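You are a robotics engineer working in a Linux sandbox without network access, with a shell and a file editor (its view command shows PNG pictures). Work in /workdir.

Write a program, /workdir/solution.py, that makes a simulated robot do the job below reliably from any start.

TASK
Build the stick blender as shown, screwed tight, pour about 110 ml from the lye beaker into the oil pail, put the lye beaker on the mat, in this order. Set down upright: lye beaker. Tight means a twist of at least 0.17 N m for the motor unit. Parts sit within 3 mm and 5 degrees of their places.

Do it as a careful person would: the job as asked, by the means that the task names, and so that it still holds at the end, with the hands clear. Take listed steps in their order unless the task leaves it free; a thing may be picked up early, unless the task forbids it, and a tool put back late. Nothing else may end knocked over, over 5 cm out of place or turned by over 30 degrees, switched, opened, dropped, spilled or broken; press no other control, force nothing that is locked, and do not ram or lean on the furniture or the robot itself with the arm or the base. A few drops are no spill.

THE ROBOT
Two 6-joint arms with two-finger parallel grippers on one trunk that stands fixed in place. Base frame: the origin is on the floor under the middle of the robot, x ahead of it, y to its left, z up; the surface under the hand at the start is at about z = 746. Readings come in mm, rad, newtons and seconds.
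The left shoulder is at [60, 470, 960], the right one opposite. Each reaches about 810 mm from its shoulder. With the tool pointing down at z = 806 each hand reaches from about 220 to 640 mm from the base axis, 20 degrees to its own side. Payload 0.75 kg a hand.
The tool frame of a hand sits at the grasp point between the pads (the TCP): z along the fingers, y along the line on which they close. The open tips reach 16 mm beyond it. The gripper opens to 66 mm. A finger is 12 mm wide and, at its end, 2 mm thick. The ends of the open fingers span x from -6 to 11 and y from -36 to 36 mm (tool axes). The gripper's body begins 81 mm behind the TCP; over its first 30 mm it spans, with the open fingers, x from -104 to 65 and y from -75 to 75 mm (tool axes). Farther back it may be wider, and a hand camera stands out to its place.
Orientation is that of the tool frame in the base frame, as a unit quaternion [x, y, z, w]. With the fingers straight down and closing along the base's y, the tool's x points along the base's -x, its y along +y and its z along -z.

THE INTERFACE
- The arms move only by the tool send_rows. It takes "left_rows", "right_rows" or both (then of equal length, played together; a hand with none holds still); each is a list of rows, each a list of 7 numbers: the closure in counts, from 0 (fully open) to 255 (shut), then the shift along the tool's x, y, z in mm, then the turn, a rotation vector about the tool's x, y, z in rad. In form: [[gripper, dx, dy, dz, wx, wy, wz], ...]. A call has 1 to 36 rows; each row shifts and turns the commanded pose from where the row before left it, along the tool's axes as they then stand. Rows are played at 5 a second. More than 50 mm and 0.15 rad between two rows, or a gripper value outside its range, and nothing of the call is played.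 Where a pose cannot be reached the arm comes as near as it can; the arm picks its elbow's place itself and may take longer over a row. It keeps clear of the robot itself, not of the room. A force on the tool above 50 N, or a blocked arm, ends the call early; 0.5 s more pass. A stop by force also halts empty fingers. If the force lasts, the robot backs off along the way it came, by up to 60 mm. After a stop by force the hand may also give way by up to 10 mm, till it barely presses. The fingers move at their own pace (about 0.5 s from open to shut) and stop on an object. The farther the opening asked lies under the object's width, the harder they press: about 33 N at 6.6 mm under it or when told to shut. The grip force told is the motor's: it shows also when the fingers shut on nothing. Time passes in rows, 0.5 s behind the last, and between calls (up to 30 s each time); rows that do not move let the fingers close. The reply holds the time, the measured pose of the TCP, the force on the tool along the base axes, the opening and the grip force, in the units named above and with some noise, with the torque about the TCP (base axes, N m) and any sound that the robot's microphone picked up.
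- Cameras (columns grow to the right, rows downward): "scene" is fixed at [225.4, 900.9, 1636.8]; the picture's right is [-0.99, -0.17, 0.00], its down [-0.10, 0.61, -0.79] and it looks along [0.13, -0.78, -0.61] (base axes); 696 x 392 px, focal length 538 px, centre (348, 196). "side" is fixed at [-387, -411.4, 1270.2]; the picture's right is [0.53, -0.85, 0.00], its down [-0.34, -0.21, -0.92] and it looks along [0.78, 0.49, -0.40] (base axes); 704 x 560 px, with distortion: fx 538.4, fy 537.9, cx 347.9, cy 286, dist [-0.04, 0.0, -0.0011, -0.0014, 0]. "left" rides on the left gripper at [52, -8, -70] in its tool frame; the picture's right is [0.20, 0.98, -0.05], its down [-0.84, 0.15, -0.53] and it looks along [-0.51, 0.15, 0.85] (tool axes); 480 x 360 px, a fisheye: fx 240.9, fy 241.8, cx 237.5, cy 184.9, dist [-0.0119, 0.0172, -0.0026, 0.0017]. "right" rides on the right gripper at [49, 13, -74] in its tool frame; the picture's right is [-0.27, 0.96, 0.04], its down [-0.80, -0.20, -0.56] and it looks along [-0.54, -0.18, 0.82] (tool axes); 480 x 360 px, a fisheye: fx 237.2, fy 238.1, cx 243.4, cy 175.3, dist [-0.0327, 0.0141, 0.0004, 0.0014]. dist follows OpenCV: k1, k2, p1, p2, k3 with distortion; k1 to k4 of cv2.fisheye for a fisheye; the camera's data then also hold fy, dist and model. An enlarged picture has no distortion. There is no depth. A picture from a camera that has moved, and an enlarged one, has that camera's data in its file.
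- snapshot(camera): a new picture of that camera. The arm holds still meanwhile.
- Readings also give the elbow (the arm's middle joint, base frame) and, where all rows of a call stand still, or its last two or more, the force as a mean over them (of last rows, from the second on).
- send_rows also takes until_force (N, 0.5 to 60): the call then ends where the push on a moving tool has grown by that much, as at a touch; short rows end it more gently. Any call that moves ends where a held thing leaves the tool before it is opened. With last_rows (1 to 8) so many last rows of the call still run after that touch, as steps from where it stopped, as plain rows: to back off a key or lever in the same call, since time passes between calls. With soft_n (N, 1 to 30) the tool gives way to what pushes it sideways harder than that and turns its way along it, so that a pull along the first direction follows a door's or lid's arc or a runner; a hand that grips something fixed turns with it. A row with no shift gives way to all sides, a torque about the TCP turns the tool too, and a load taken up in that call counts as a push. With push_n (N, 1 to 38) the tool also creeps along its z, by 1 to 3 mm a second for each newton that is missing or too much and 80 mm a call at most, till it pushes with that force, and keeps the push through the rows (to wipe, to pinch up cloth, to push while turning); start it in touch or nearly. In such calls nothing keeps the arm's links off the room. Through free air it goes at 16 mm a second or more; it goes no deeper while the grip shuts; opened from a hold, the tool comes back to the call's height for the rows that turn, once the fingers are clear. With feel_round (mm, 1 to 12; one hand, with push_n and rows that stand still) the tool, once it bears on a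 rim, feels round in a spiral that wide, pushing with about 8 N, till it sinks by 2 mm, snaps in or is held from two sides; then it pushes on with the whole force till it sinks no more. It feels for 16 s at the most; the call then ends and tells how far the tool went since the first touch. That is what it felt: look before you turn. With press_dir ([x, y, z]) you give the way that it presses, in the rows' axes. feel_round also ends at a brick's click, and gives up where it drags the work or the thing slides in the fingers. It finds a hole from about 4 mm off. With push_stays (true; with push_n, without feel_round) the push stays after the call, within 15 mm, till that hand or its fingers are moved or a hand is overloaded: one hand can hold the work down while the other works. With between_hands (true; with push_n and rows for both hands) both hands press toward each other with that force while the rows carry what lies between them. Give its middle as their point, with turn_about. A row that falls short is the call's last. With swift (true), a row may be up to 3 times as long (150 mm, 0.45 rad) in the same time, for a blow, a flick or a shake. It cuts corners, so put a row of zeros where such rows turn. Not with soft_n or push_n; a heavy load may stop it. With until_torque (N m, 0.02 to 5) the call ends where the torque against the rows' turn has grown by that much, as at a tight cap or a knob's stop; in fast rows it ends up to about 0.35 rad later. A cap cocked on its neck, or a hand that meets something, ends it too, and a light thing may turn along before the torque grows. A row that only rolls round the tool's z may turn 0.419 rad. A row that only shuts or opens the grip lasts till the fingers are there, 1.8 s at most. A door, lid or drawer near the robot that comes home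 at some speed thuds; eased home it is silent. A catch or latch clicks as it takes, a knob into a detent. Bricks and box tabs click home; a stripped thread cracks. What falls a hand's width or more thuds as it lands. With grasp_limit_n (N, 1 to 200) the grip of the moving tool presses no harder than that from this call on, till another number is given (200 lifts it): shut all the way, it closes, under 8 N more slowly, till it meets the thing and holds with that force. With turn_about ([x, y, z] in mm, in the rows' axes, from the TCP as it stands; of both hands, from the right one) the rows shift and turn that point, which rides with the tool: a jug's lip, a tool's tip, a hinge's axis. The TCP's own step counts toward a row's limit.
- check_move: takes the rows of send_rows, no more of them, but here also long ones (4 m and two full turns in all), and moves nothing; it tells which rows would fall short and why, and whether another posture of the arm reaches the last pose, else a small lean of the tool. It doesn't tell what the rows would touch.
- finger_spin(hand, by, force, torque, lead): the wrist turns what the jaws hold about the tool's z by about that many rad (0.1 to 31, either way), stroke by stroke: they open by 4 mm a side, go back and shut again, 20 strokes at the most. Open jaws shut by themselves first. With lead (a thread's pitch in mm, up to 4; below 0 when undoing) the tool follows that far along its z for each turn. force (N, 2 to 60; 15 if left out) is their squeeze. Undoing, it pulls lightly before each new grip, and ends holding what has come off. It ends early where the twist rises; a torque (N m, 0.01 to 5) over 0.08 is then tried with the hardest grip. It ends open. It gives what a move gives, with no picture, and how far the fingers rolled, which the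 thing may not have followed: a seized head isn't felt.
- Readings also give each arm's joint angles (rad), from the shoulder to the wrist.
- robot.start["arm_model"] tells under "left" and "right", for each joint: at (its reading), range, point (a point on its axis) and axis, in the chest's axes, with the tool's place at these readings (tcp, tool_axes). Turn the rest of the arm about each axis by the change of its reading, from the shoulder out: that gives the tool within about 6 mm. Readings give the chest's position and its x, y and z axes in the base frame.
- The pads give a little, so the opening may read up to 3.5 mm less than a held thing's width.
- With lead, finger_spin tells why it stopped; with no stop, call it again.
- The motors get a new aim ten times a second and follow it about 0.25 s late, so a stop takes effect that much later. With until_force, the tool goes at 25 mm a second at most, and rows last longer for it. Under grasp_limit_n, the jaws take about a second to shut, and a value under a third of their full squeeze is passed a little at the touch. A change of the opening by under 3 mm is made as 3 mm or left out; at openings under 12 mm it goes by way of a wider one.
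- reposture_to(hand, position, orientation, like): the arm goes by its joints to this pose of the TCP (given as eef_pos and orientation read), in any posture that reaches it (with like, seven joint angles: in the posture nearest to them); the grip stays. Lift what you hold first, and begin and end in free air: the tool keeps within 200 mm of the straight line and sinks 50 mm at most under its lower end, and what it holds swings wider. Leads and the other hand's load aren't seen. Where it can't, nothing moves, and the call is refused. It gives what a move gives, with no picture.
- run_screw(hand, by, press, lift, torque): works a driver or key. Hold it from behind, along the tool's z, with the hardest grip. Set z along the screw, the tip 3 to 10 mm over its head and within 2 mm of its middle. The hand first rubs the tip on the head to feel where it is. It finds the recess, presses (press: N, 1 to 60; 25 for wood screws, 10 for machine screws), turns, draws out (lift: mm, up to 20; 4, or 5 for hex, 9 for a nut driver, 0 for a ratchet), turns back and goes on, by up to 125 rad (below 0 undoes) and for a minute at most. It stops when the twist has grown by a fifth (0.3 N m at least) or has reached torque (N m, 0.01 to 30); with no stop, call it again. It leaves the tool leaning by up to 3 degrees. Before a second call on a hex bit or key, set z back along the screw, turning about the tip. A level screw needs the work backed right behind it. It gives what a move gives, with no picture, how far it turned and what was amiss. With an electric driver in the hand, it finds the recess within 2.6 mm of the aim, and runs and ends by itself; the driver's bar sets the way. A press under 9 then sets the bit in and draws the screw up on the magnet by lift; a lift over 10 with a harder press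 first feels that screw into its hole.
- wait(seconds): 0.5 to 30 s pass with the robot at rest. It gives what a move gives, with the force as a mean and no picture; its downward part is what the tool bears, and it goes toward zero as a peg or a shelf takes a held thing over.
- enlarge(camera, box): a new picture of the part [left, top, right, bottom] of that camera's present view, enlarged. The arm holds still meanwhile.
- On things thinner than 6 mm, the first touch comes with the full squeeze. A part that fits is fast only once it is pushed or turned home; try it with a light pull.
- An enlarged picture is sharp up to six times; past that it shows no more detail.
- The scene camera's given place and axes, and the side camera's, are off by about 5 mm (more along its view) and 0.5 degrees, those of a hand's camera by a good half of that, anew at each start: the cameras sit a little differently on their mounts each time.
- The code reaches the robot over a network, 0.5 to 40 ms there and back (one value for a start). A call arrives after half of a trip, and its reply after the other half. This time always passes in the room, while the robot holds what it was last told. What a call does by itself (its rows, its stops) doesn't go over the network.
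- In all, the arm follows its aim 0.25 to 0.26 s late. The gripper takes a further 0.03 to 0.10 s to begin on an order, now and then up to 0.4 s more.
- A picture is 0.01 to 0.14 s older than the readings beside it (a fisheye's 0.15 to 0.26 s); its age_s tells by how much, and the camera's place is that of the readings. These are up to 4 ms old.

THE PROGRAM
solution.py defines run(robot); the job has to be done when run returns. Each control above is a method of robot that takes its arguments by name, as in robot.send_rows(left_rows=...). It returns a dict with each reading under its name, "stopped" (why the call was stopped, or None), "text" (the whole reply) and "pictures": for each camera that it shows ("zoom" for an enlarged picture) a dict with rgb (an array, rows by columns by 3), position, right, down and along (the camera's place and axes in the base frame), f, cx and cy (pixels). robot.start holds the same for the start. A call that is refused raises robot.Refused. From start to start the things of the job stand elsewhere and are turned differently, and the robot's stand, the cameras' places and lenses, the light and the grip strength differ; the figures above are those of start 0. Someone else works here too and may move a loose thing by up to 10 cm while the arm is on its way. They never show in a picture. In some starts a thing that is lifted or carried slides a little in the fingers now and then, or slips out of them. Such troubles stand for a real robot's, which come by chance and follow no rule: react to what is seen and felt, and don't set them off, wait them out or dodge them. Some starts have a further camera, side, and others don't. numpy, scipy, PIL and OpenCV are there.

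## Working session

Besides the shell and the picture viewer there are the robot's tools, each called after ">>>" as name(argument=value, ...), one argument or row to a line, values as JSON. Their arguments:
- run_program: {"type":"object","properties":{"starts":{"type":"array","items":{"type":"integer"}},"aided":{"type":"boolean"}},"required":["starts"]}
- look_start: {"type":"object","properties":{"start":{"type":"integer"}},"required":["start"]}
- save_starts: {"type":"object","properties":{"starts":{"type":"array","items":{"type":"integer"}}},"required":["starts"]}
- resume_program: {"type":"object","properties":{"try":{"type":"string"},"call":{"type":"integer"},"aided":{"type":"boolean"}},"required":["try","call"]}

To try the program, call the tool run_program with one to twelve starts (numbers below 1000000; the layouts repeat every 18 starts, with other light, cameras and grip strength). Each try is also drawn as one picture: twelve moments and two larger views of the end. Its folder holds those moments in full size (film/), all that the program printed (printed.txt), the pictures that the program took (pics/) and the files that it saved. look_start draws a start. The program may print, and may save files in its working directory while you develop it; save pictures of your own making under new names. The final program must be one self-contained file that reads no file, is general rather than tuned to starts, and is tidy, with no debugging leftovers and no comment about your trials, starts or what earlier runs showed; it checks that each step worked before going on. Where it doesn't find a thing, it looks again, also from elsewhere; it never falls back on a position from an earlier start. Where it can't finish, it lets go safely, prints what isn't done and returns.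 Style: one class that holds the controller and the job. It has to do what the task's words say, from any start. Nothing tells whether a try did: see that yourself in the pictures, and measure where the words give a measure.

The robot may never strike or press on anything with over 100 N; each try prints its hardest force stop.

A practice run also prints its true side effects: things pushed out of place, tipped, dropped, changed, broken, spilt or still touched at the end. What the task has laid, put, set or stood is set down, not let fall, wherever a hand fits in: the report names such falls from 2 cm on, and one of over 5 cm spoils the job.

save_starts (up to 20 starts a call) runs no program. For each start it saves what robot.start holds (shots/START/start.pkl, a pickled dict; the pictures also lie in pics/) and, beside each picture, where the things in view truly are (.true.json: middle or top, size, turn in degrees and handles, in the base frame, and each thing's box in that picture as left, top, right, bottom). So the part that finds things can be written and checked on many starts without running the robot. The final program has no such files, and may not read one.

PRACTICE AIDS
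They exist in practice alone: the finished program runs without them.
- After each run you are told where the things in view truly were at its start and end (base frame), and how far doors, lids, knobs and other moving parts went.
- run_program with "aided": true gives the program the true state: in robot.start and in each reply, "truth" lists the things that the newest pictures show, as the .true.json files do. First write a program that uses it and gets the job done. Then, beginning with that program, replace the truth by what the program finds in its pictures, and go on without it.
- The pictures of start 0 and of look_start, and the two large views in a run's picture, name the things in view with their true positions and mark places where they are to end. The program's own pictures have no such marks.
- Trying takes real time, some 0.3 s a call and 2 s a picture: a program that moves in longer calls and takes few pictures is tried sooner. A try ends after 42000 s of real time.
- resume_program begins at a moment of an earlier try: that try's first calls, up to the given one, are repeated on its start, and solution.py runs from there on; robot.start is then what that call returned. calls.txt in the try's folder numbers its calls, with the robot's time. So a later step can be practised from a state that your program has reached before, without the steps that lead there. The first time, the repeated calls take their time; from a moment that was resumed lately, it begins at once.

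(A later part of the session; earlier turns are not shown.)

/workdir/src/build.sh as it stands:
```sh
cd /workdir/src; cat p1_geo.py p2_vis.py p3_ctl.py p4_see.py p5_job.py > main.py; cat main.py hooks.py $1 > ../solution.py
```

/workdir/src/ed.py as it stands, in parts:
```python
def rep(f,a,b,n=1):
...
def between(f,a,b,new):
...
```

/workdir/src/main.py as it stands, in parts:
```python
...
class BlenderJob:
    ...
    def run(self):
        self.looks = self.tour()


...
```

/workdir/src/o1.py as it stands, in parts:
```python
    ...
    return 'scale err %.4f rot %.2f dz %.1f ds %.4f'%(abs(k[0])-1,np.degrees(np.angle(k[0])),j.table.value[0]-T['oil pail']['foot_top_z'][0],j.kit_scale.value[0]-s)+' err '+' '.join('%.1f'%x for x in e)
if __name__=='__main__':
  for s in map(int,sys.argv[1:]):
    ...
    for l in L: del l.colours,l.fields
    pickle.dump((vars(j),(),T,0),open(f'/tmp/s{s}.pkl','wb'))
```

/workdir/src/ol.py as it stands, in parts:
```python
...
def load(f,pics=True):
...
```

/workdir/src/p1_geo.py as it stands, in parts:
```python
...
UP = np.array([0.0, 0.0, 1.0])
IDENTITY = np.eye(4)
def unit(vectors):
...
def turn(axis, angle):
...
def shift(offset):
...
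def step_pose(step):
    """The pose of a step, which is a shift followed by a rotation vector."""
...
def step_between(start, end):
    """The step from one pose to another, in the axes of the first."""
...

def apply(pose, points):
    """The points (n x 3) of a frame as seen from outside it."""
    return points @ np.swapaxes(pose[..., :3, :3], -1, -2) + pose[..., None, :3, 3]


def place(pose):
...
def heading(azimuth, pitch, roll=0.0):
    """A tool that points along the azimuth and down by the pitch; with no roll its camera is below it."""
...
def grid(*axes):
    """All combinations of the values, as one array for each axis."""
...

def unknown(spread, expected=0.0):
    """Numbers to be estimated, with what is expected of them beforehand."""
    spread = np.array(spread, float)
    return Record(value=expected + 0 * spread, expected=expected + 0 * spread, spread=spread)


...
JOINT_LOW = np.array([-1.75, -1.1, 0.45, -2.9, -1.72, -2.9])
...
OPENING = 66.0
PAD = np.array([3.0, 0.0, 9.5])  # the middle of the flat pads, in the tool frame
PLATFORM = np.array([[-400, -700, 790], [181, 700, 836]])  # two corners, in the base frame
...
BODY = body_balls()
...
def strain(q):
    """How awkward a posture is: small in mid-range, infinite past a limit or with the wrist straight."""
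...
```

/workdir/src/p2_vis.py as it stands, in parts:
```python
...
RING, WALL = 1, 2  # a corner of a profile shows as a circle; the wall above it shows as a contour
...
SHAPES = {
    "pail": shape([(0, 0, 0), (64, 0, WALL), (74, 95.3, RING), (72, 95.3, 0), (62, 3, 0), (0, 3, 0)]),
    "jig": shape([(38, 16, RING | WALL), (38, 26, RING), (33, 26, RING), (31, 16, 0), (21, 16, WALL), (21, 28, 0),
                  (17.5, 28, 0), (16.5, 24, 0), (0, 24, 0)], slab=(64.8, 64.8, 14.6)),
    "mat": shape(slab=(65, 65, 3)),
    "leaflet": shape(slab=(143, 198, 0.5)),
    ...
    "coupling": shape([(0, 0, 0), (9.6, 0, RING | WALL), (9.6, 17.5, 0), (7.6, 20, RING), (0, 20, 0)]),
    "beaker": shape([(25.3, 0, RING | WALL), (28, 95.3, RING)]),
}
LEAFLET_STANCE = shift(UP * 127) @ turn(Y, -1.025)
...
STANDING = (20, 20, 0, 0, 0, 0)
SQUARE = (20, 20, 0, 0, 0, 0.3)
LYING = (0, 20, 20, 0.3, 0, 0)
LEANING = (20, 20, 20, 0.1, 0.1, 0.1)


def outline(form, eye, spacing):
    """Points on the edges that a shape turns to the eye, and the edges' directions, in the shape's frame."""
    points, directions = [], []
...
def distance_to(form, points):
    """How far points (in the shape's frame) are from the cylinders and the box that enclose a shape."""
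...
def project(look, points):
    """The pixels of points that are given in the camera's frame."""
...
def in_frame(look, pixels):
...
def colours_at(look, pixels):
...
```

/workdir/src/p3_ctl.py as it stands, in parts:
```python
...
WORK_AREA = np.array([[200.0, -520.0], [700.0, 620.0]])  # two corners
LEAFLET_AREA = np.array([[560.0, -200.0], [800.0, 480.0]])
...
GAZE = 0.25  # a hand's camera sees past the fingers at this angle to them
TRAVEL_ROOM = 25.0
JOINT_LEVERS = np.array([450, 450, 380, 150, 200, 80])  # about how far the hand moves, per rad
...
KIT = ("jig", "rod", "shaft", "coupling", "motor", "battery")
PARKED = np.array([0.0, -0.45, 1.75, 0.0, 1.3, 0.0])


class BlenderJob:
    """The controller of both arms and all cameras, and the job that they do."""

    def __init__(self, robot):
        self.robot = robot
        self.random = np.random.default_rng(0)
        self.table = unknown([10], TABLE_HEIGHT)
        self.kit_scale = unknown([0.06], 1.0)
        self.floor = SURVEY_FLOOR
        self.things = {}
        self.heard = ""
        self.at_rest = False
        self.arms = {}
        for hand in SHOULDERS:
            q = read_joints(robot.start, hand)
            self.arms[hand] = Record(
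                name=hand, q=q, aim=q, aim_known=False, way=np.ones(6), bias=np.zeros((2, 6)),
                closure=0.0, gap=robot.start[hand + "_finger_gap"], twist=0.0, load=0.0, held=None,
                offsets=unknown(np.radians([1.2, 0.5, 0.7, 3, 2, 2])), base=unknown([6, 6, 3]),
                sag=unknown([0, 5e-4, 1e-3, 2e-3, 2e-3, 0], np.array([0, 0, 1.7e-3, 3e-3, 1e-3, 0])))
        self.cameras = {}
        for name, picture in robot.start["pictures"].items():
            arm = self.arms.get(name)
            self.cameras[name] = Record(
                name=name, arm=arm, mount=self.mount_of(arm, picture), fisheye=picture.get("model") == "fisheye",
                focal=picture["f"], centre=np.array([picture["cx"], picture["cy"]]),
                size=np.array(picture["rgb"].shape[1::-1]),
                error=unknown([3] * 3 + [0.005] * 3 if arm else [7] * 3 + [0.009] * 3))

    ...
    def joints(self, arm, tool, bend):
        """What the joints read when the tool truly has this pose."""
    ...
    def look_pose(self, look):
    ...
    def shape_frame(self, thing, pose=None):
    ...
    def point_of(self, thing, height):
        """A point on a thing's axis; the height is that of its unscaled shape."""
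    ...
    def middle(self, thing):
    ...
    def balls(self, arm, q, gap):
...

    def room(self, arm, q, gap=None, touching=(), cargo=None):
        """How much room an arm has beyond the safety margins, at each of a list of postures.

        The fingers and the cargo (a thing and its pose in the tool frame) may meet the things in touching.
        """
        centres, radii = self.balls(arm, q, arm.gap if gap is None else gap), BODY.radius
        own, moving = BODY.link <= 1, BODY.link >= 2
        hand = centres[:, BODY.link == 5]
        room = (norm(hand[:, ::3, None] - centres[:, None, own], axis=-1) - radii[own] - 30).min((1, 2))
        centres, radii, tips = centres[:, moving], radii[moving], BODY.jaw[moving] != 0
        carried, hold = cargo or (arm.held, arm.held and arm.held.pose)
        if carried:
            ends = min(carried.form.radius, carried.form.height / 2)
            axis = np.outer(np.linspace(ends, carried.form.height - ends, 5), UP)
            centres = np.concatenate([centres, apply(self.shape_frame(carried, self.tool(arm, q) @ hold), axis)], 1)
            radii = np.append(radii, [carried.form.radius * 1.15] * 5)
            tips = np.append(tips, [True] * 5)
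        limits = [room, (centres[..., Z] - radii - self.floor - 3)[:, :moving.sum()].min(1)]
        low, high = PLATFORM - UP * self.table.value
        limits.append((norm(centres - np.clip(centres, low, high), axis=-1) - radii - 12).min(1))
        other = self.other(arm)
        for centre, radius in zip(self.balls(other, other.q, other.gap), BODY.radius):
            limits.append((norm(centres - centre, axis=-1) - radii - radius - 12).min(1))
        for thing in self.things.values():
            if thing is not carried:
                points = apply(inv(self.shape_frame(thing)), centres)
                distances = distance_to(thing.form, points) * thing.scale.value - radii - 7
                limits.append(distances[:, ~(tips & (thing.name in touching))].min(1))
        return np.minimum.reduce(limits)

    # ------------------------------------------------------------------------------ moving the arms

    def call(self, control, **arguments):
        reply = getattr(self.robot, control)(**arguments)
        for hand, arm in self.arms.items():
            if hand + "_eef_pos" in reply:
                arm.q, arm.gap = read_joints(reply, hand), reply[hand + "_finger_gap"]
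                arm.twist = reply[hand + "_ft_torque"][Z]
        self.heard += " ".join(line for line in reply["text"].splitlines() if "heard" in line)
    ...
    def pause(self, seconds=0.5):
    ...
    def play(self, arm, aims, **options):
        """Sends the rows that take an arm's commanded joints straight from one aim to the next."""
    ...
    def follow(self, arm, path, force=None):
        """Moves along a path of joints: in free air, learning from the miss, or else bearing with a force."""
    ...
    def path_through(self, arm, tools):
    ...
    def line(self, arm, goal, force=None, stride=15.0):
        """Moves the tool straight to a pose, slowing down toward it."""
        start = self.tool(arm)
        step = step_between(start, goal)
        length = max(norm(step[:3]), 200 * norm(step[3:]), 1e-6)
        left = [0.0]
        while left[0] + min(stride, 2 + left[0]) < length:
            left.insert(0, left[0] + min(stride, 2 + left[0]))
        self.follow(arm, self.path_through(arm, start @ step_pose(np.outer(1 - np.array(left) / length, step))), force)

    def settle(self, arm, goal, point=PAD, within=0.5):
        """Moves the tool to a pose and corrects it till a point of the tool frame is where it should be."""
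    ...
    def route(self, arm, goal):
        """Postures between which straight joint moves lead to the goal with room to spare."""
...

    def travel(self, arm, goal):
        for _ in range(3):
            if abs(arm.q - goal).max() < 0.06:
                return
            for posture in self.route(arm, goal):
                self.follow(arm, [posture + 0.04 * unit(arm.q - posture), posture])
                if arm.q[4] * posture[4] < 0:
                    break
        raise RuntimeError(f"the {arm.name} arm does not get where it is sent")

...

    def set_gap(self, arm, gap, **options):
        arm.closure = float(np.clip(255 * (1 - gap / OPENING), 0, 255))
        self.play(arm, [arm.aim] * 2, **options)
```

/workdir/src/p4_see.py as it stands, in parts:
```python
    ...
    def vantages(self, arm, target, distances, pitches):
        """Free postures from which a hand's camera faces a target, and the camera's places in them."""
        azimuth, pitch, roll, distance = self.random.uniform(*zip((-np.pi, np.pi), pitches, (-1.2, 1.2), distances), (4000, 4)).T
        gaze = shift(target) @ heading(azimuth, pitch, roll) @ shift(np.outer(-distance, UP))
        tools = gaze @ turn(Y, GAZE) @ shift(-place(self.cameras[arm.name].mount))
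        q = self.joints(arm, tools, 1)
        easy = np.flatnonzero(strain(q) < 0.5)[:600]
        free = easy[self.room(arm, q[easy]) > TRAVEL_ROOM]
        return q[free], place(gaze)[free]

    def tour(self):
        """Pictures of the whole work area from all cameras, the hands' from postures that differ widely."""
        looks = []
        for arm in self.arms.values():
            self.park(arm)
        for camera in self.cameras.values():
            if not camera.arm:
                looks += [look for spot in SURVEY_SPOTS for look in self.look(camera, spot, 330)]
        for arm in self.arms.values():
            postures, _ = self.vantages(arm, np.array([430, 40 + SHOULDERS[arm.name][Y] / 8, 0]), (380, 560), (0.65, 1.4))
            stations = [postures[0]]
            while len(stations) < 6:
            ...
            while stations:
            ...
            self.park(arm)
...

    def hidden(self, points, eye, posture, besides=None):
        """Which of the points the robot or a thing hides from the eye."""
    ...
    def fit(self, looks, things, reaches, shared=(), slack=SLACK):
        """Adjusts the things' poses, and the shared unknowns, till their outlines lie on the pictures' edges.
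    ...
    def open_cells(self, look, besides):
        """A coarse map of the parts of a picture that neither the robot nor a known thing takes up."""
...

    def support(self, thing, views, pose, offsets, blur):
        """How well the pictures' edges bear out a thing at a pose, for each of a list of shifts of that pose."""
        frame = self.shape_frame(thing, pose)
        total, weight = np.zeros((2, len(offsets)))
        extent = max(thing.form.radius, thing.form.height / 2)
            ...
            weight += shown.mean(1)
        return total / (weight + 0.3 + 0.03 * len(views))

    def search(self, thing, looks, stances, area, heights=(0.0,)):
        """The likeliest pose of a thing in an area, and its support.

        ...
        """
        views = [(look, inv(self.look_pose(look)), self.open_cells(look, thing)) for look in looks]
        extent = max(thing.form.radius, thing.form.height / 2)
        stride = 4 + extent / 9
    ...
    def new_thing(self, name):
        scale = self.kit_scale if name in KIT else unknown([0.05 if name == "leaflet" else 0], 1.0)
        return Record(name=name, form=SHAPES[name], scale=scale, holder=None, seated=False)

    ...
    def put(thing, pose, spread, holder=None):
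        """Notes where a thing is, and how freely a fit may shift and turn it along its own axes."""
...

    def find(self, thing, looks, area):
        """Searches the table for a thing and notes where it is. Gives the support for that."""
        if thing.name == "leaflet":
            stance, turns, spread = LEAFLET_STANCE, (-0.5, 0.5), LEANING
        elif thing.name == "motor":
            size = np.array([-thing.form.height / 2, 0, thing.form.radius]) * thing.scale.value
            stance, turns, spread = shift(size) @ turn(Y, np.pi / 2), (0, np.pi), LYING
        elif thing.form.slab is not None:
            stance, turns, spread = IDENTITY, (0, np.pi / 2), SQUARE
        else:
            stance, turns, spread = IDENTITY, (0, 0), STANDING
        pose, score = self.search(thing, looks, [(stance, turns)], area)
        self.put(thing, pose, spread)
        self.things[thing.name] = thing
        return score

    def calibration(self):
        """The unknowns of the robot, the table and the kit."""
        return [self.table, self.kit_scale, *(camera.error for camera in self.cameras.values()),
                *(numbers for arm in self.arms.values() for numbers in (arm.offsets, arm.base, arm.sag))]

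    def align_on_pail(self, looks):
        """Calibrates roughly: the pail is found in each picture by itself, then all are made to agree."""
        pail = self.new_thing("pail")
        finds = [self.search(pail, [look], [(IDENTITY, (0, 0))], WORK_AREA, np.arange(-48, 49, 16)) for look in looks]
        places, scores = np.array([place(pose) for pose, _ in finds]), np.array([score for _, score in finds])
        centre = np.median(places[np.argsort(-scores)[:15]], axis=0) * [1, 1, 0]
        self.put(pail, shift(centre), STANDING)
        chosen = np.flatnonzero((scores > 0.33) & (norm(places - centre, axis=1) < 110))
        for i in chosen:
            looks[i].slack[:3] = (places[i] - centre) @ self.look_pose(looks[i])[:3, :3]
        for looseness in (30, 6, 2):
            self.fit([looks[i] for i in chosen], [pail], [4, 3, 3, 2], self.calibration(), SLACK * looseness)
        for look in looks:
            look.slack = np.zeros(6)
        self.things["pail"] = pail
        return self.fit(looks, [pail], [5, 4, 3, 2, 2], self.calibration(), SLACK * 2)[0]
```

View /workdir/dev/m.png

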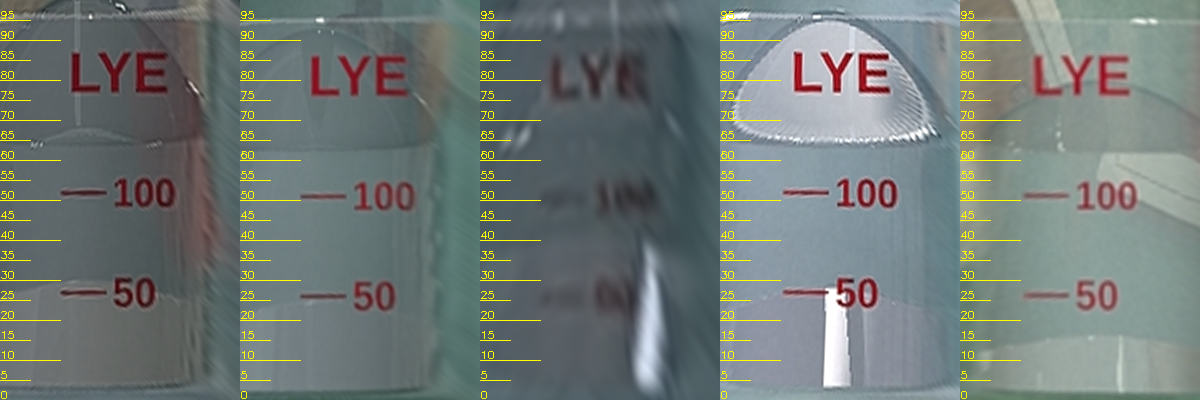

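```bash
cd /workdir/src
python3 - <<'E'
from ed import *
# ---- shapes / spreads
rep('p2_vis.py','LEANING = (20, 20, 20, 0.1, 0.1, 0.1)\n','''LEANING = (20, 20, 20, 0.1, 0.1, 0.1)
HELD = (10, 1.5, 10, 0.015, 0.1, 0)
SEATED = (0.8, 0.8, 2, 0.008, 0.008, 0)
FIXED = (0.3, 0.3, 0.3, 0, 0, 0)
''')
rep('p2_vis.py','(28, 95.3, RING)]),','(28, 95.6, RING)]),')
# ---- room with sweep
between('p3_ctl.py','    def room(self','    # ------------------------------------------------------------------------------ moving','''    def bulk(self, arm, q, gap=None, cargo=None):
        """The balls of an arm and its cargo (a thing and its pose in the tool frame) at a list of postures."""
        centres, radii = self.balls(arm, q, arm.gap if gap is None else gap), BODY.radius
        if cargo or arm.held:
            thing, hold = cargo or (arm.held, arm.held.pose)
            ends = min(thing.form.radius, thing.form.height / 2)
            axis = np.outer(np.linspace(ends, thing.form.height - ends, 5), UP)
            centres = np.concatenate([centres, apply(self.shape_frame(thing, self.tool(arm, q) @ hold), axis)], 1)
            radii = np.append(radii, [1.1 * thing.form.radius * thing.scale.value] * 5)
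        return centres, radii

    def room(self, arm, q, gap=None, touching=(), cargo=None):
        """How much room an arm has beyond the safety margins, at each of a list of postures.

        The fingers and the cargo may meet the things named in touching.
        """
        centres, radii = self.bulk(arm, q, gap, cargo)
        tips = np.append(BODY.jaw != 0, np.ones(len(radii) - len(BODY.jaw), bool))
        trunk = np.count_nonzero(BODY.link <= 1)
        hand = slice(np.count_nonzero(BODY.link < 5), None)
        limits = [balls_apart(centres[:, hand], radii[hand], centres[:, :trunk], radii[:trunk]) - 10,
                  5 * ((centres[..., Z] - radii)[:, trunk:len(BODY.jaw)].min(1) - self.floor - 2.5)]
        centres, radii, tips = centres[:, trunk:], radii[trunk:], tips[trunk:]
        low, high = PLATFORM - UP * self.table.value
        limits.append((norm(centres - np.clip(centres, low, high), axis=-1) - radii).min(1) - 8)
        other = self.other(arm)
        others, other_radii = self.bulk(other, np.array([other.q, *other.sweep]))
        limits += [balls_apart(centres, radii, balls, other_radii) - 12 for balls in others]
        for thing in self.things.values():
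            if thing is not (cargo[0] if cargo else arm.held):
                points = apply(inv(self.shape_frame(thing)), centres)
                distances = distance_to(thing.form, points) * thing.scale.value - radii
                limits.append(distances[:, ~(tips & (thing.name in touching))].min(1) - 6)
        return np.minimum.reduce(limits)

''')
rep('p1_geo.py','def unknown(','''def balls_apart(centres, radii, others, other_radii):
    """The least distance between two sets of balls."""
    squares = (centres ** 2).sum(-1)[..., None] + (others ** 2).sum(-1)[..., None, :] - 2 * centres @ np.swapaxes(others, -1, -2)
    return (np.sqrt(abs(squares)) - radii[:, None] - other_radii).min((-1, -2))


def unknown(''')
rep('p1_geo.py','def apply(','''def poses_between(start, end, shares):
    return start @ step_pose(np.outer(shares, step_between(start, end)))


def apply(''')
rep('p3_ctl.py','start @ step_pose(np.outer(1 - np.array(left) / length, step))','poses_between(start, goal, 1 - np.array(left) / length)')
rep('p3_ctl.py','load=0.0, held=None,','load=0.0, held=None, sweep=[],')
rep('p3_ctl.py','TRAVEL_ROOM =','CRUISE_HEIGHT = 185.0  # above every loose thing\nTRAVEL_ROOM =')
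between('p3_ctl.py','    def travel(','    def set_gap','''    def go(self, arm, goal):
        for _ in range(4):
            if abs(arm.q - goal).max() < 0.04:
                return
            for posture in self.route(arm, goal):
                self.follow(arm, [posture + 0.04 * unit(arm.q - posture), posture])
                if arm.q[4] * posture[4] < 0:
                    break
        raise RuntimeError(f"the {arm.name} arm does not get where it is sent")

    def raised(self, arm, q):
        """A posture with the shoulder lifted till the hand is at cruising height, or as far as there is room."""
        postures = q - np.outer(np.arange(0, max(q[1] - JOINT_LOW[1], 0.01), 0.05), np.arange(6) == 1)
        centres, radii = self.bulk(arm, postures)
        low = (centres[..., Z] - radii)[:, np.count_nonzero(BODY.link <= 1):].min(1) < CRUISE_HEIGHT
        room = self.room(arm, postures)
        return postures[np.append(low[:-1] & (room[1:] > min(room[0], TRAVEL_ROOM) - 2), False).argmin()]

    def travel(self, arm, goal):
        """Goes to a posture by way of cruising height."""
        if abs(arm.q - goal).max() > 0.25:
            self.go(arm, self.raised(arm, arm.q))
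            self.go(arm, self.raised(arm, goal))
        self.go(arm, goal)

    def park(self, arm):
        self.travel(arm, PARKED)

    def rate_paths(self, arm, tools, bends=(1, -1), **conditions):
        """For each of a list of tool paths its cost (infinite if it cannot be followed) and its joints."""
        q = np.array([self.joints(arm, tools, bend) for bend in bends])
        costs = np.where(abs(np.diff(q, axis=2)).max((2, 3)) < 0.9, strain(q).mean(2), np.inf)
        able = costs < np.inf
        if able.any():
            room = self.room(arm, q[able].reshape(-1, 6), **conditions).reshape(able.sum(), -1).min(1)
            costs[able] += np.where(room > 0, 8 / (8 + abs(room)), np.inf)
        return costs.min(0), q[costs.argmin(0), np.arange(len(tools))]

''')
rep('p3_ctl.py','''        self.play(arm, [arm.aim] * 2, **options)
''','''        self.play(arm, [arm.aim], **options)
''')
# ---- seeing
rep('p4_see.py','''        return total / (weight + 0.3 + 0.03 * len(views))''','''        return (total + unseen * doubt) / (weight + doubt)''')
rep('p4_see.py','''    def support(self, thing, views, pose, offsets, blur):
        """How well the pictures' edges bear out a thing at a pose, for each of a list of shifts of that pose."""
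        frame = self.shape_frame(thing, pose)
''','''    def views(self, looks, thing):
        return [(look, inv(self.look_pose(look)), self.open_cells(look, thing)) for look in looks]

    def support(self, thing, views, pose, offsets, blur, unseen=0.0):
        """How well the pictures' edges bear out a thing at a pose, for each of a list of shifts of that pose.

        Where little of the thing would show, the result tends to the value of unseen.
        """
        frame, doubt = self.shape_frame(thing, pose), 0.2 + 0.03 * len(views)
''')
rep('p4_see.py','        views = [(look, inv(self.look_pose(look)), self.open_cells(look, thing)) for look in looks]\n        extent','        views = self.views(looks, thing)\n        extent')
rep('p4_see.py','''        free = easy[self.room(arm, q[easy]) > TRAVEL_ROOM]
        return q[free], place(gaze)[free]
''','''        free = easy[self.room(arm, q[easy]) > TRAVEL_ROOM] if len(easy) else easy
        return q[free], place(gaze)[free]

    def glance(self, target, width, arms):
        """Pictures of a place from the fixed cameras and those of the given arms."""
        cameras = [camera for camera in self.cameras.values() if not camera.arm or any(camera.arm is arm for arm in arms)]
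        return [look for camera in cameras for look in self.look(camera, target, width)]

    def watch(self, arm, points, pitches):
        """Brings a hand's camera to where it sees the points past the other arm, and from another side than that."""
        other, target = self.other(arm), points.mean(0)
        postures, eyes = self.vantages(arm, target, (190, 480), pitches)
        if len(postures):
            posture = {other.name: Record(q=[other.q, *other.sweep][-1], gap=other.gap)}
            aside = abs(np.cross(unit((eyes - target) * [1, 1, 0]), unit(self.tool(other)[:3, Z] * [1, 1, 0]))[:, Z])
            merits = aside - norm(eyes - target, axis=1) / 400 - strain(postures) - 0.15 * norm(postures - arm.q, axis=1)
            shortlist = np.argsort(-merits)[:80]
            best = max(shortlist, key=lambda i: merits[i] - 3 * self.hidden(points, eyes[i], posture).mean())
            self.travel(arm, postures[best])
''')
rep('p4_see.py','holder=None, seated=False)','holder=None, loose=name not in ("jig", "leaflet"), clarity=0.4)')
between('p4_see.py','    def find(self','    def calibration','''    def find(self, thing, looks, area):
        """Searches an area of the table for a thing and, if it is there, notes its pose."""
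        standing = (IDENTITY, (0, 0 if thing.form.slab is None else np.pi / 2))
        size = np.array([-thing.form.height / 2, 0, thing.form.radius]) * thing.scale.value
        lying = (shift(size) @ turn(Y, np.pi / 2), (0, np.pi))
        stances = {"leaflet": [(LEAFLET_STANCE, (-0.5, 0.5))], "motor": [standing, lying]}.get(thing.name, [standing])
        pose, score = self.search(thing, looks, stances, area)
        if score < 0.5 * thing.clarity:
            return False
        if thing.name == "leaflet":
            self.put(thing, pose, LEANING)
        elif pose[Z, Z] < 0.5:
            self.put(thing, self.dark_end_first(thing, looks, pose), LYING)
        else:
            self.put(thing, pose, STANDING if thing.form.slab is None else SQUARE)
        self.things[thing.name] = thing
        return True

    def dark_end_first(self, thing, looks, pose):
        """The pose of the motor, turned end for end if the dark band of its foot shows at the other end."""
        frame, contrast = self.shape_frame(thing, pose), 0.0
        for look in looks:
            camera = self.look_pose(look)
            facing = unit(place(inv(frame) @ camera) * [1, 1, 0]) * thing.form.radius
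            points = apply(frame, facing + np.outer([7, thing.form.height - 7], UP))
            pixels = project(look, apply(inv(camera), points))
            if in_frame(look, pixels).all() and not self.hidden(points, place(camera), look.posture, thing).any():
                contrast += np.diff(colours_at(look, pixels)[:, 0])[0]
        return pose if contrast >= 0 else pose @ shift(UP * thing.form.height * thing.scale.value) @ turn(X, np.pi)

    def presence(self, thing, looks, unseen=0.0):
        """The support for a thing where it is thought to be, give or take a little."""
        offsets = np.column_stack(grid(*[np.arange(-2.0, 3.0)] * 2, 0))
        return self.support(thing, self.views(looks, thing), self.pose(thing), offsets, 0.8, unseen).max()

''')
open('p4_see.py','a').write('''    def survey(self):
        """Finds all the things and calibrates the arms and cameras on them."""
        looks = self.tour()
        self.align_on_pail(looks)
        for attempt in range(3):
            for name in [name for name in SHAPES if name not in self.things]:
                thing = self.new_thing(name)
                if name == "leaflet" and self.find(thing, looks, LEAFLET_AREA):
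                    self.fit(looks, [thing], [8, 6, 4, 3, 2], [thing.scale])
                elif name != "leaflet" and self.find(thing, looks, WORK_AREA) and name in ("jig", "shaft", "motor"):
                    self.calibrate(looks, [4, 3, 3, 2, 1.5])
            self.calibrate(looks, [2, 1.5, 1, 1, 0.7, 0.7])
            missing = [name for name in SHAPES if name not in self.things]
            if not missing:
                break
            if attempt == 2:
                raise RuntimeError("not found: " + ", ".join(missing))
            looks = self.tour()
        for thing in self.things.values():
            thing.clarity = self.presence(thing, looks[::2])
        self.put(self.things["jig"], self.pose(self.things["jig"]), FIXED)
        self.floor = 0.0

    def calibrate(self, looks, reaches):
        self.fit(looks, [thing for thing in self.things.values() if thing.name != "leaflet"], reaches, self.calibration())

    def find_again(self, arm, thing):
        """Looks for a thing that has gone from its place: first round that place, then all over the table."""
        spot, looks = self.middle(thing) * [1, 1, 0], []
        del self.things[thing.name]
        floor, self.floor = self.floor, thing.form.height * thing.scale.value[0]
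        try:
            postures, eyes = self.vantages(arm, spot, (330, 520), (0.7, 1.4))
            visited = [spot + UP * 400]
            for _ in range(min(4, len(postures))):
                best = (norm(eyes[:, None] - visited, axis=-1).min(1) - 60 * norm(postures - arm.q, axis=1)).argmax()
                visited.append(eyes[best])
                self.travel(arm, postures[best])
                looks += self.glance(spot + UP * 40, 380, [arm])
                if len(visited) > 2 and self.find(thing, looks, spot[:2] + [[-130], [130]]):
                    break
            else:
                looks = self.tour([free for free in self.arms.values() if not free.held])
                if not self.find(thing, looks, WORK_AREA):
                    raise RuntimeError(f"the {thing.name} is nowhere to be seen")
        finally:
            self.things[thing.name], self.floor = thing, floor
        self.fit(looks, [thing], [2, 1.5, 1, 1])

    def still_in_place(self, arm, thing, width):
        """Checks with a free hand that a thing and its loose neighbours have not been moved; finds those that have."""
        looks = self.glance(self.middle(thing), width, [arm])
        near = [other for other in self.things.values()
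                if other.loose and not other.holder and norm(self.middle(other) - self.middle(thing)) < 250]
        gone = [other for other in near if self.presence(other, looks, float(other is not thing)) < 0.45 * other.clarity]
        for other in gone:
            self.find_again(arm, other)
        if not gone:
            self.fit(looks, [thing], [2, 1.5, 1, 0.7])
        return not gone

    def find_in_hand(self, thing, looks):
        """Notes how a held thing has slid or swung between the pads."""
        tool, views, pose = self.tool(thing.holder), self.views(looks, thing), self.pose(thing)
        pads = tool @ shift(PAD)
        for stride, swings in ((3.0, 6), (1.0, 3)):
            offsets = np.column_stack(grid(np.arange(-3, 4), 0, np.arange(-swings - 2, swings + 3))) * stride
            candidates = []
            for swing in np.arange(-swings, swings + 1) * stride / 50:
                swung = pads @ turn(Y, swing) @ inv(pads) @ pose
                scores = self.support(thing, views, swung, offsets @ swung[:3, :3].T, stride / 1.5)
                scores -= 0.001 * norm(offsets, axis=1) + 0.1 * abs(swing)
                candidates.append((scores.max(), swung @ shift(offsets[scores.argmax()])))
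            score, pose = max(candidates, key=lambda candidate: candidate[0])
        self.put(thing, inv(tool) @ pose, HELD, thing.holder)
        return score

''')
rep('p4_see.py','def tour(self):','def tour(self, arms):')
rep('p4_see.py','''        for arm in self.arms.values():
            self.park(arm)''','''        for arm in arms:
            self.park(arm)''')
rep('p4_see.py','''        for arm in self.arms.values():
            postures, _''','''        for arm in arms:
            postures, _''')
rep('p4_see.py','self.tour()','self.tour(self.arms.values())',2)
rep('p3_ctl.py','PARKED =','''SPINS = np.radians(np.arange(0, 360, 10))

# How each thing is handled; heights are those of a kit of scale 1.
#   grip, width: where on its axis the pads take it, and how thick it is there
#   pitches: the angles between the fingers and its cross-section that serve, the best first
#   onto, entry, seat: what it goes onto, and the heights of its foot where it meets that and where it sits
#   rests: how far above its seat it stops before it is clicked or screwed home
HANDLING = {
    "rod": Record(grip=115, width=8, weight=0.5, pitches=(0.9, 0.7, 1.1, 0.5, 0.3, 0.1),
                  onto="jig", entry=28, seat=24, rests=0),
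    "shaft": Record(grip=68, width=25, weight=0.8, pitches=(0.6, 0.75, 0.45, 0.3, 0.15),
                    onto="rod", entry=170, seat=16, rests=0),
    "coupling": Record(grip=13.5, width=19, weight=0.1, pitches=(1.1, 0.9, 1.3, 1.5, 0.75, 0.65),
                       onto="rod", entry=170, seat=161, rests=7),
    "motor": Record(grip=69, width=54, weight=3.5, pitches=(0.35, 0.2, 0.5, 0.65, 0.05, 0.8, -0.1),
                    onto="shaft", entry=181, seat=144, rests=4),
    "battery": Record(grip=31, width=54, weight=1.2, pitches=(0.6, 0.45, 0.8, 1.0, 1.2, 1.4),
                      onto="motor", entry=269, seat=260, rests=3),
    "beaker": Record(grip=57, width=54, weight=1.6, pitches=(0.45, 0.3, 0.6, 0.8, 1.0)),
}
PARKED =''')
E
cat > p5_job.py <<'E'
    # ------------------------------------------------------------------------- taking and releasing

    @staticmethod
    def grasp(thing, height, pitch, roll=0.0):
        """The tool's pose in a thing's frame when the pads hold it at a height of its axis."""
        return shift(UP * height * thing.scale.value) @ heading(0.0, pitch, roll) @ shift(-PAD)

    @staticmethod
    def drawn_back(tools, distance, rise=1.0):
        """Tool poses moved back from a grasp, and upward."""
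        return shift(distance * unit(rise * UP - tools[..., :3, Z])) @ tools

    @staticmethod
    def open_gap(thing):
        return min(OPENING, HANDLING[thing.name].width + 24) if thing.name != "shaft" else OPENING

    def rate_picks(self, arm, thing, grasp, bends=(1, -1)):
        """Cost and joints of taking a thing with a grasp, for each spin about its axis."""
        tools = self.pose(thing) @ turn(Z, SPINS) @ grasp
        paths = [self.drawn_back(tools, distance) for distance in (APPROACH, APPROACH / 2, 0)] + [shift(UP * LIFT) @ tools]
        costs, q = self.rate_paths(arm, np.stack(paths, 1), bends, gap=self.open_gap(thing), touching=[thing.name])
        return costs + 4 * abs(tools[:, Z, Y]), q

    def seat_of(self, thing):
        """Where a part's foot goes: over what it goes onto, at its height in the jig."""
        handling = HANDLING[thing.name]
        below = self.things[handling.onto]
        return self.point_of(below, below.form.height) * [1, 1, 0] + UP * self.point_of(self.things["jig"], handling.seat)

    def rate_seatings(self, arm, thing, grasp):
        """Cost and joints of lowering a part into its seat and drawing back, for each spin about its axis."""
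        handling = HANDLING[thing.name]
        tools = shift(self.seat_of(thing)) @ turn(Z, SPINS) @ grasp
        above = (handling.entry - handling.seat) * thing.scale.value + HOVER
        paths = [shift(UP * above * share) @ tools for share in (1, 0.5, 0)] + [self.drawn_back(tools, APPROACH, 0.3)]
        costs, q = self.rate_paths(arm, np.stack(paths, 1), gap=self.open_gap(thing), touching=self.stack(), cargo=(thing, inv(grasp)))
        if thing.name == "motor":  # it is best set on where a long clockwise stroke begins
            costs = costs + 0.15 * (STROKE - stroke_lengths(costs, q[:, 2]))
        return costs, q

    def stack(self):
        """The jig and the parts that are in it."""
        return [name for name in KIT if not self.things[name].loose]

    def choose_grasp(self, thing):
        """The arm, grasp, spin and approach posture that serve best for both taking and seating a part."""
        handling, options = HANDLING[thing.name], []
        for arm, (rank, pitch), roll in itertools.product(self.arms.values(), enumerate(handling.pitches), (0, np.pi)):
            grasp = self.grasp(thing, handling.grip, pitch, roll)
            costs, q = self.rate_picks(arm, thing, grasp)
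            if costs.min() < np.inf:
                cost = costs.min() + self.rate_seatings(arm, thing, grasp)[0].min() + 0.1 * rank + 0.5 * roll
                options.append(Record(cost=cost, arm=arm, grasp=grasp, spin=SPINS[costs.argmin()], posture=q[costs.argmin(), 0]))
        if not options:
            raise RuntimeError(f"no hand can take the {thing.name}")
        return min(options, key=lambda option: option.cost)

    def close_on(self, arm, width):
        """Shuts the fingers gently on something; tells whether it is as thick as expected."""
        for gap in (width + 8, width + 2, width - 3, 0):
            if gap < arm.gap - 3:
                self.set_gap(arm, gap)
        self.pause()
        return abs(arm.gap + 1.5 - width) < 4

    def let_go(self, arm, gap=OPENING, rise=0.3):
        """Opens the fingers and draws the hand back."""
        arm.held, arm.load = None, 0.0
        tool = self.tool(arm)
        self.line(arm, tool, NO_FORCE)
        self.set_gap(arm, min(gap, arm.gap + 7))
        self.set_gap(arm, gap)
        self.line(arm, self.drawn_back(tool, APPROACH, rise), stride=10)

    def pick(self, thing, choose):
        """Takes a thing from the table, with the grasp that choose gives, and lifts it. Gives that choice."""
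        handling = HANDLING[thing.name]
        for _ in range(5):
            choice = choose(thing)
            arm = choice.arm
            self.park(self.other(arm))
            self.set_gap(arm, self.open_gap(thing))
            self.travel(arm, self.raised(arm, choice.posture))
            if not self.still_in_place(arm, thing, 330):
                continue
            self.go(arm, choice.posture)
            if not self.still_in_place(arm, thing, 230):
                continue
            self.settle(arm, self.drawn_back(self.pose(thing) @ turn(Z, choice.spin) @ choice.grasp, APPROACH - 12), within=1.5)
            pose = self.pose(thing) @ turn(Z, choice.spin)
            self.line(arm, pose @ choice.grasp, stride=8)
            self.settle(arm, pose @ choice.grasp, within=0.8)
            hold = inv(self.tool(arm)) @ pose
            if self.close_on(arm, handling.width * thing.scale.value[0]):
                self.put(thing, hold, HELD, arm)
                arm.held, arm.load, thing.home = thing, handling.weight, pose
                self.line(arm, shift(UP * LIFT) @ pose @ choice.grasp, stride=8)
                return choice
            self.let_go(arm, self.open_gap(thing), rise=1)
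        raise RuntimeError(f"the {thing.name} could not be taken")

    # ------------------------------------------------------------------------------------- building

    def upright_tool(self, thing, foot):
        """The tool pose nearest to the present one in which a held thing stands upright with its foot at a point."""
        pose = self.pose(thing)
        upright = shift(foot) @ turn(Z, np.arctan2(-pose[X, Y], pose[Y, Y]))
        return upright @ inv(pose) @ self.tool(thing.holder)

    def lower(self, arm, goal, stride=3.0):
        """Lowers the tool to a pose till it is borne up. Gives how far above that pose it has stopped."""
        height = self.tool(arm)[Z, 3] - goal[Z, 3]
        while True:
            height -= max(stride, min(8, height / 5))
            self.line(arm, shift(UP * height) @ goal, NO_FORCE)
            above = self.tool(arm)[Z, 3] - goal[Z, 3]
            if above - height > 4.5 + max(height, 0) / 30 or height < -9:
                return above

    def bear_down(self, arm, goal, force):
        """Presses straight down with a force, staying over the goal."""
        self.line(arm, shift(UP * (self.tool(arm)[Z, 3] - goal[Z, 3] - (force > 0))) @ goal, -UP * force)

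    def click_home(self, arm, goal):
        """Presses harder and harder till a click is heard; tells whether one was."""
        for force in (10, 16, 21, 25, 29, 33, 37):
            if "snap" in self.heard or self.tool(arm)[Z, 3] < goal[Z, 3] - 4:
                break
            self.bear_down(arm, goal, force)
        self.bear_down(arm, goal, force / 2)
        self.bear_down(arm, goal, 0)
        return "snap" in self.heard

    def measure_held(self, thing):
        """Looks at a held part and at the stack under it from all sides, and fits them."""
        size = thing.form.height * thing.scale.value[0]
        looks = self.glance(self.middle(thing) - UP * 30, size + 100, self.arms.values())
        if self.find_in_hand(thing, looks) < 0.3 * thing.clarity:
            raise RuntimeError(f"the {thing.name} is not seen in the hand")
        self.fit(looks, [thing] + [self.things[name] for name in self.stack()], [2, 1.5, 1, 0.7, 0.5, 0.5])

    def set_on(self, arm, thing):
        """Carries a held part over its seat, lines it up by sight and lowers it as far as it goes by itself."""
        handling, scale = HANDLING[thing.name], thing.scale.value[0]
        costs, q = self.rate_seatings(arm, thing, inv(thing.pose))
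        if costs.min() == np.inf:
            raise RuntimeError(f"the {thing.name} cannot be brought to its seat")
        self.travel(arm, q[costs.argmin(), 0])
        arm.sweep = list(q[costs.argmin(), ::-1])
        seat, clear = self.seat_of(thing), (handling.entry - handling.seat) * scale
        self.watch(self.other(arm), seat + np.column_stack(grid([-35, 35], [-35, 35], [0, clear, clear + 40])), (0.15, 0.7))
        arm.sweep = []
        for attempt in range(6):
            self.measure_held(thing)
            aside = (attempt > 1) * 1.2 * np.array([np.cos(attempt * np.pi / 2), np.sin(attempt * np.pi / 2), 0])
            goal = self.upright_tool(thing, self.seat_of(thing) + aside)
            if norm(step_between(self.tool(arm), goal)[3:]) > 0.04:
                self.line(arm, shift(UP * (clear + HOVER)) @ goal)
                self.measure_held(thing)
                goal = self.upright_tool(thing, self.seat_of(thing) + aside)
            self.settle(arm, shift(UP * (clear + 5)) @ goal, place(inv(self.tool(arm)) @ self.pose(thing)))
            self.heard = ""
            if self.lower(arm, goal) < handling.rests * scale + 2:
                return goal
            self.line(arm, shift(UP * (clear + HOVER)) @ goal, stride=8)
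        raise RuntimeError(f"the {thing.name} does not go into its seat")

    def note_seated(self, thing):
        self.put(thing, shift(self.seat_of(thing)), SEATED)
        thing.loose = False

    def seating_error(self, thing):
        """Looks at the stack; gives how far a part's foot and top are from where they belong."""
        looks = self.glance(self.middle(thing) - UP * 20, thing.form.height + 90, self.arms.values())
        shares = dict(zip(self.stack(), self.fit(looks, [self.things[name] for name in self.stack()], [3, 2, 1.5, 1, 0.7, 0.5])))
        return self.point_of(thing, 0) - self.seat_of(thing), shares[thing.name]

    def mount(self, thing):
        arm = self.pick(thing, self.choose_grasp).arm
        goal = self.set_on(arm, thing)
        if thing.name in ("coupling", "battery") and not self.click_home(arm, goal):
            raise RuntimeError(f"the {thing.name} does not click home")
        if thing.name == "motor":
            self.screw_on(arm, thing)
        self.note_seated(thing)
        self.let_go(arm, self.open_gap(thing))
        self.seating_error(thing)
        self.park(self.other(arm))
        self.park(arm)

    def steady_shaft(self, arm):
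        """Takes hold of the shaft's tube, so that it does not turn along; tells whether the hand reaches it."""
        shaft = self.things["shaft"]
        spins, pitches, heights = grid(SPINS, (0.1, 0.25, 0.4), (60, 78))
        tools = np.array([self.pose(shaft) @ turn(Z, spin) @ self.grasp(shaft, height, pitch)
                          for spin, pitch, height in zip(spins, pitches, heights)])
        paths = np.stack([self.drawn_back(tools, distance, 0) for distance in (APPROACH, APPROACH / 2, 0)], 1)
        costs, q = self.rate_paths(arm, paths, gap=50, touching=["shaft", "rod"])
        if costs.min() == np.inf:
            return False
        self.set_gap(arm, 50)
        self.travel(arm, q[costs.argmin(), 0])
        self.line(arm, tools[costs.argmin()], stride=8)
        self.settle(arm, tools[costs.argmin()])
        self.close_on(arm, HANDLING["shaft"].width * shaft.scale.value[0])
        return True

    def screw_on(self, arm, motor):
        """Turns the motor clockwise, stroke by stroke, till the twist rises."""
        helper, tool = self.other(arm), self.tool(arm)
        axis = shift(self.seat_of(motor))
        self.note_seated(motor)
        arm.held, arm.load = None, 0.0
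        tools = axis @ turn(Z, SPINS) @ inv(axis) @ tool
        self.park(helper)
        costs, q = self.rate_paths(arm, np.stack([tools, self.drawn_back(tools, APPROACH, 0.3)], 1), [np.sign(arm.q[4])],
                                   gap=OPENING, touching=self.stack())
        costs[0] = 0
        steps = max(2, stroke_lengths(costs, q[:, 0])[0])
        arm.sweep = list(q[-np.arange(0, steps + 1), 0])
        steadied = self.steady_shaft(helper)
        arm.sweep = []
        force, turned, twists, rises = (10 if steadied else 24), 0.0, [[] for _ in range(steps)], []
        width = HANDLING["motor"].width * motor.scale.value[0]

        def swung(first, last):
            level = shift(UP * (self.tool(arm)[Z, 3] - tool[Z, 3]))
            return level @ axis @ turn(Z, -SPINS[1] * np.linspace(first, last, 2 * abs(last - first) + 1)[1:]) @ inv(axis) @ tool

        for step in itertools.cycle(range(steps)):
            if step == 0 and turned:
                self.bear_down(arm, self.tool(arm), 0)
                self.set_gap(arm, OPENING)
                self.follow(arm, self.path_through(arm, swung(steps, 0)))
                self.settle(arm, tool, within=0.7)
                self.close_on(arm, width)
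            self.follow(arm, self.path_through(arm, swung(step, step + 1)), -UP * force)
            turned += SPINS[1]
            rises.append(arm.twist - np.median(twists[step]) if twists[step] else 0.0)
            twists[step].append(arm.twist)
            self.trace(turned, rises[-1])
            if turned > np.radians(430):
                break
        self.bear_down(arm, self.tool(arm), 0)
        if steadied:
            self.let_go(helper, 50, rise=0)

    def trace(self, *values):
        pass

    def run(self):
        if not self.things:
            self.survey()
        for name in KIT[1:]:
            if self.things[name].loose:
                self.mount(self.things[name])


def run(robot):
    BlenderJob(robot).run()
E
python3 - <<'E'
from ed import *
rep('p3_ctl.py','SPINS =','''APPROACH, LIFT, HOVER = 65.0, 45.0, 16.0
NO_FORCE = np.zeros(3)
STROKE = 9  # the longest stroke in screwing, in steps of SPINS
SPINS =''')
rep('p3_ctl.py','''

class BlenderJob:''','''

def stroke_lengths(costs, q):
    """For each spin, through how many of the next clockwise ones the hand can go on with ease."""
    eased = costs < 1.5
    linked = eased & np.roll(eased, 1) & (abs(q - np.roll(q, 1, 0)).max(1) < 0.5)
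    return np.cumprod([np.roll(linked, steps) for steps in range(STROKE)], axis=0).sum(0)


class BlenderJob:''')
E
sh build.sh; cat > o2.py <<'E'
from ol import *
def state(s):
    j,_,T=load(f'/tmp/s{s}.pkl',False); j.floor=0
    for a in j.arms.values(): a.sweep=[]
    for t in j.things.values(): t.loose=t.name not in('jig','leaflet'); t.form=SHAPES[t.name]
    return j
if __name__=='__main__':
  for s in range(18,33):
    j=state(s); o=[]; t0=time.time()
    for n in KIT[1:]:
        t=j.things[n]
        for flip in ((0,1) if n=='motor' else (0,)):
            if flip: j.put(t,j.pose(t)@shift(UP*125*t.scale.value)@turn(X,np.pi),LYING)
            try:
                c=j.choose_grasp(t); cs,q=j.rate_seatings(c.arm,t,c.grasp)
                o.append('%s %s %.1f p%.2f%s'%(n[:3],c.arm.name[0],c.cost,np.arcsin(-c.grasp[2,2]),'R' if c.grasp[1,1]<0 else '')+(' st%d'%stroke_lengths(cs-.15*0,q[:,2]).max() if n=='motor' else ''))
            except RuntimeError as e: o.append(n[:3]+' NONE')
        j.note_seated(t)
    print(s,' | '.join(o),'%.0fs'%(time.time()-t0))
E
python3 o2.py
```

```text
18 rod l 0.3 p0.90 | sha l 0.6 p0.60 | cou l 0.7 p1.10 | mot l 1.4 p-0.10 st8 | mot l 1.3 p0.20 st4 | bat l 0.3 p0.60 1s
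19 rod l 0.3 p0.90 | sha l 0.5 p0.60 | cou l 1.1 p0.90 | mot l 1.2 p0.35 st5 | mot l 0.9 p0.35 st5 | bat r 0.4 p0.60 1s
20 rod l 0.3 p0.90 | sha l 0.5 p0.60 | cou r 1.0 p0.90 | mot l 1.1 p0.05 st6 | mot l 0.8 p0.35 st6 | bat l 0.3 p0.60 1s
21 rod l 0.3 p0.90 | sha r 0.6 p0.60 | cou l 0.8 p1.10 | mot l 1.6 p0.20 st6 | mot l 0.9 p0.20 st6 | bat r 0.4 p0.60 1s
22 rod l 0.3 p0.90 | sha l 0.6 p0.60 | cou r 0.7 p1.10 | mot l 1.0 p0.20 st5 | mot l 1.0 p0.20 st5 | bat l 0.3 p0.60 1s
23 rod l 0.3 p0.90 | sha l 0.6 p0.60 | cou l 0.6 p1.10 | mot l 1.0 p0.35 st6 | mot l 1.0 p0.35 st6 | bat l 0.3 p0.60 1s
24 rod l 0.4 p0.90 | sha l 0.6 p0.60 | cou NONE | mot l 0.9 p0.35 st5 | mot l 1.0 p0.35 st5 | bat l 0.3 p0.60 1s
25 rod l 0.3 p0.90 | sha l 0.6 p0.60 | cou l 1.2 p1.30 | mot l 1.5 p0.05 st6 | mot l 2.2 p0.35 st4 | bat l 0.3 p0.60 1s
26 rod l 0.3 p0.90 | sha l 1.0 p0.75 | cou l 0.6 p1.10 | mot l 0.8 p0.20 st7 | mot l 0.7 p0.20 st7 | bat l 0.3 p0.60 1s
27 rod l 0.3 p0.90 | sha l 0.6 p0.60 | cou l 1.1 p0.90 | mot l 1.3 p0.20 st3 | mot l 1.3 p0.20 st3 | bat l 0.4 p0.60 1s
28 rod l 0.3 p0.90 | sha l 0.5 p0.60 | cou r 1.0 p0.90 | mot l 0.9 p0.20 st6 | mot l 0.9 p0.20 st6 | bat l 0.3 p0.60 1s
29 rod l 0.3 p0.90 | sha l 0.5 p0.60 | cou l 0.8 p1.10 | mot l 1.2 p0.35 st4 | mot l 1.5 p-0.10 st6 | bat l 0.3 p0.60 1s
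30 rod l 0.3 p0.90 | sha l 0.5 p0.60 | cou l 1.0 p0.90 | mot l 1.6 p0.20 st5 | mot l 1.0 p0.20 st5 | bat l 0.3 p0.60 1s
31 rod l 0.3 p0.90 | sha l 0.5 p0.60 | cou l 1.2 p1.30 | mot NONE | mot r 1.8 p0.65 st4 | bat l 0.3 p0.60 1s
32 rod l 0.2 p0.90 | sha l 0.5 p0.60 | cou l 1.0 p0.90 | mot l 1.3 p0.05 st7 | mot l 0.6 p0.20 st8 | bat l 0.3 p0.60 1s
```

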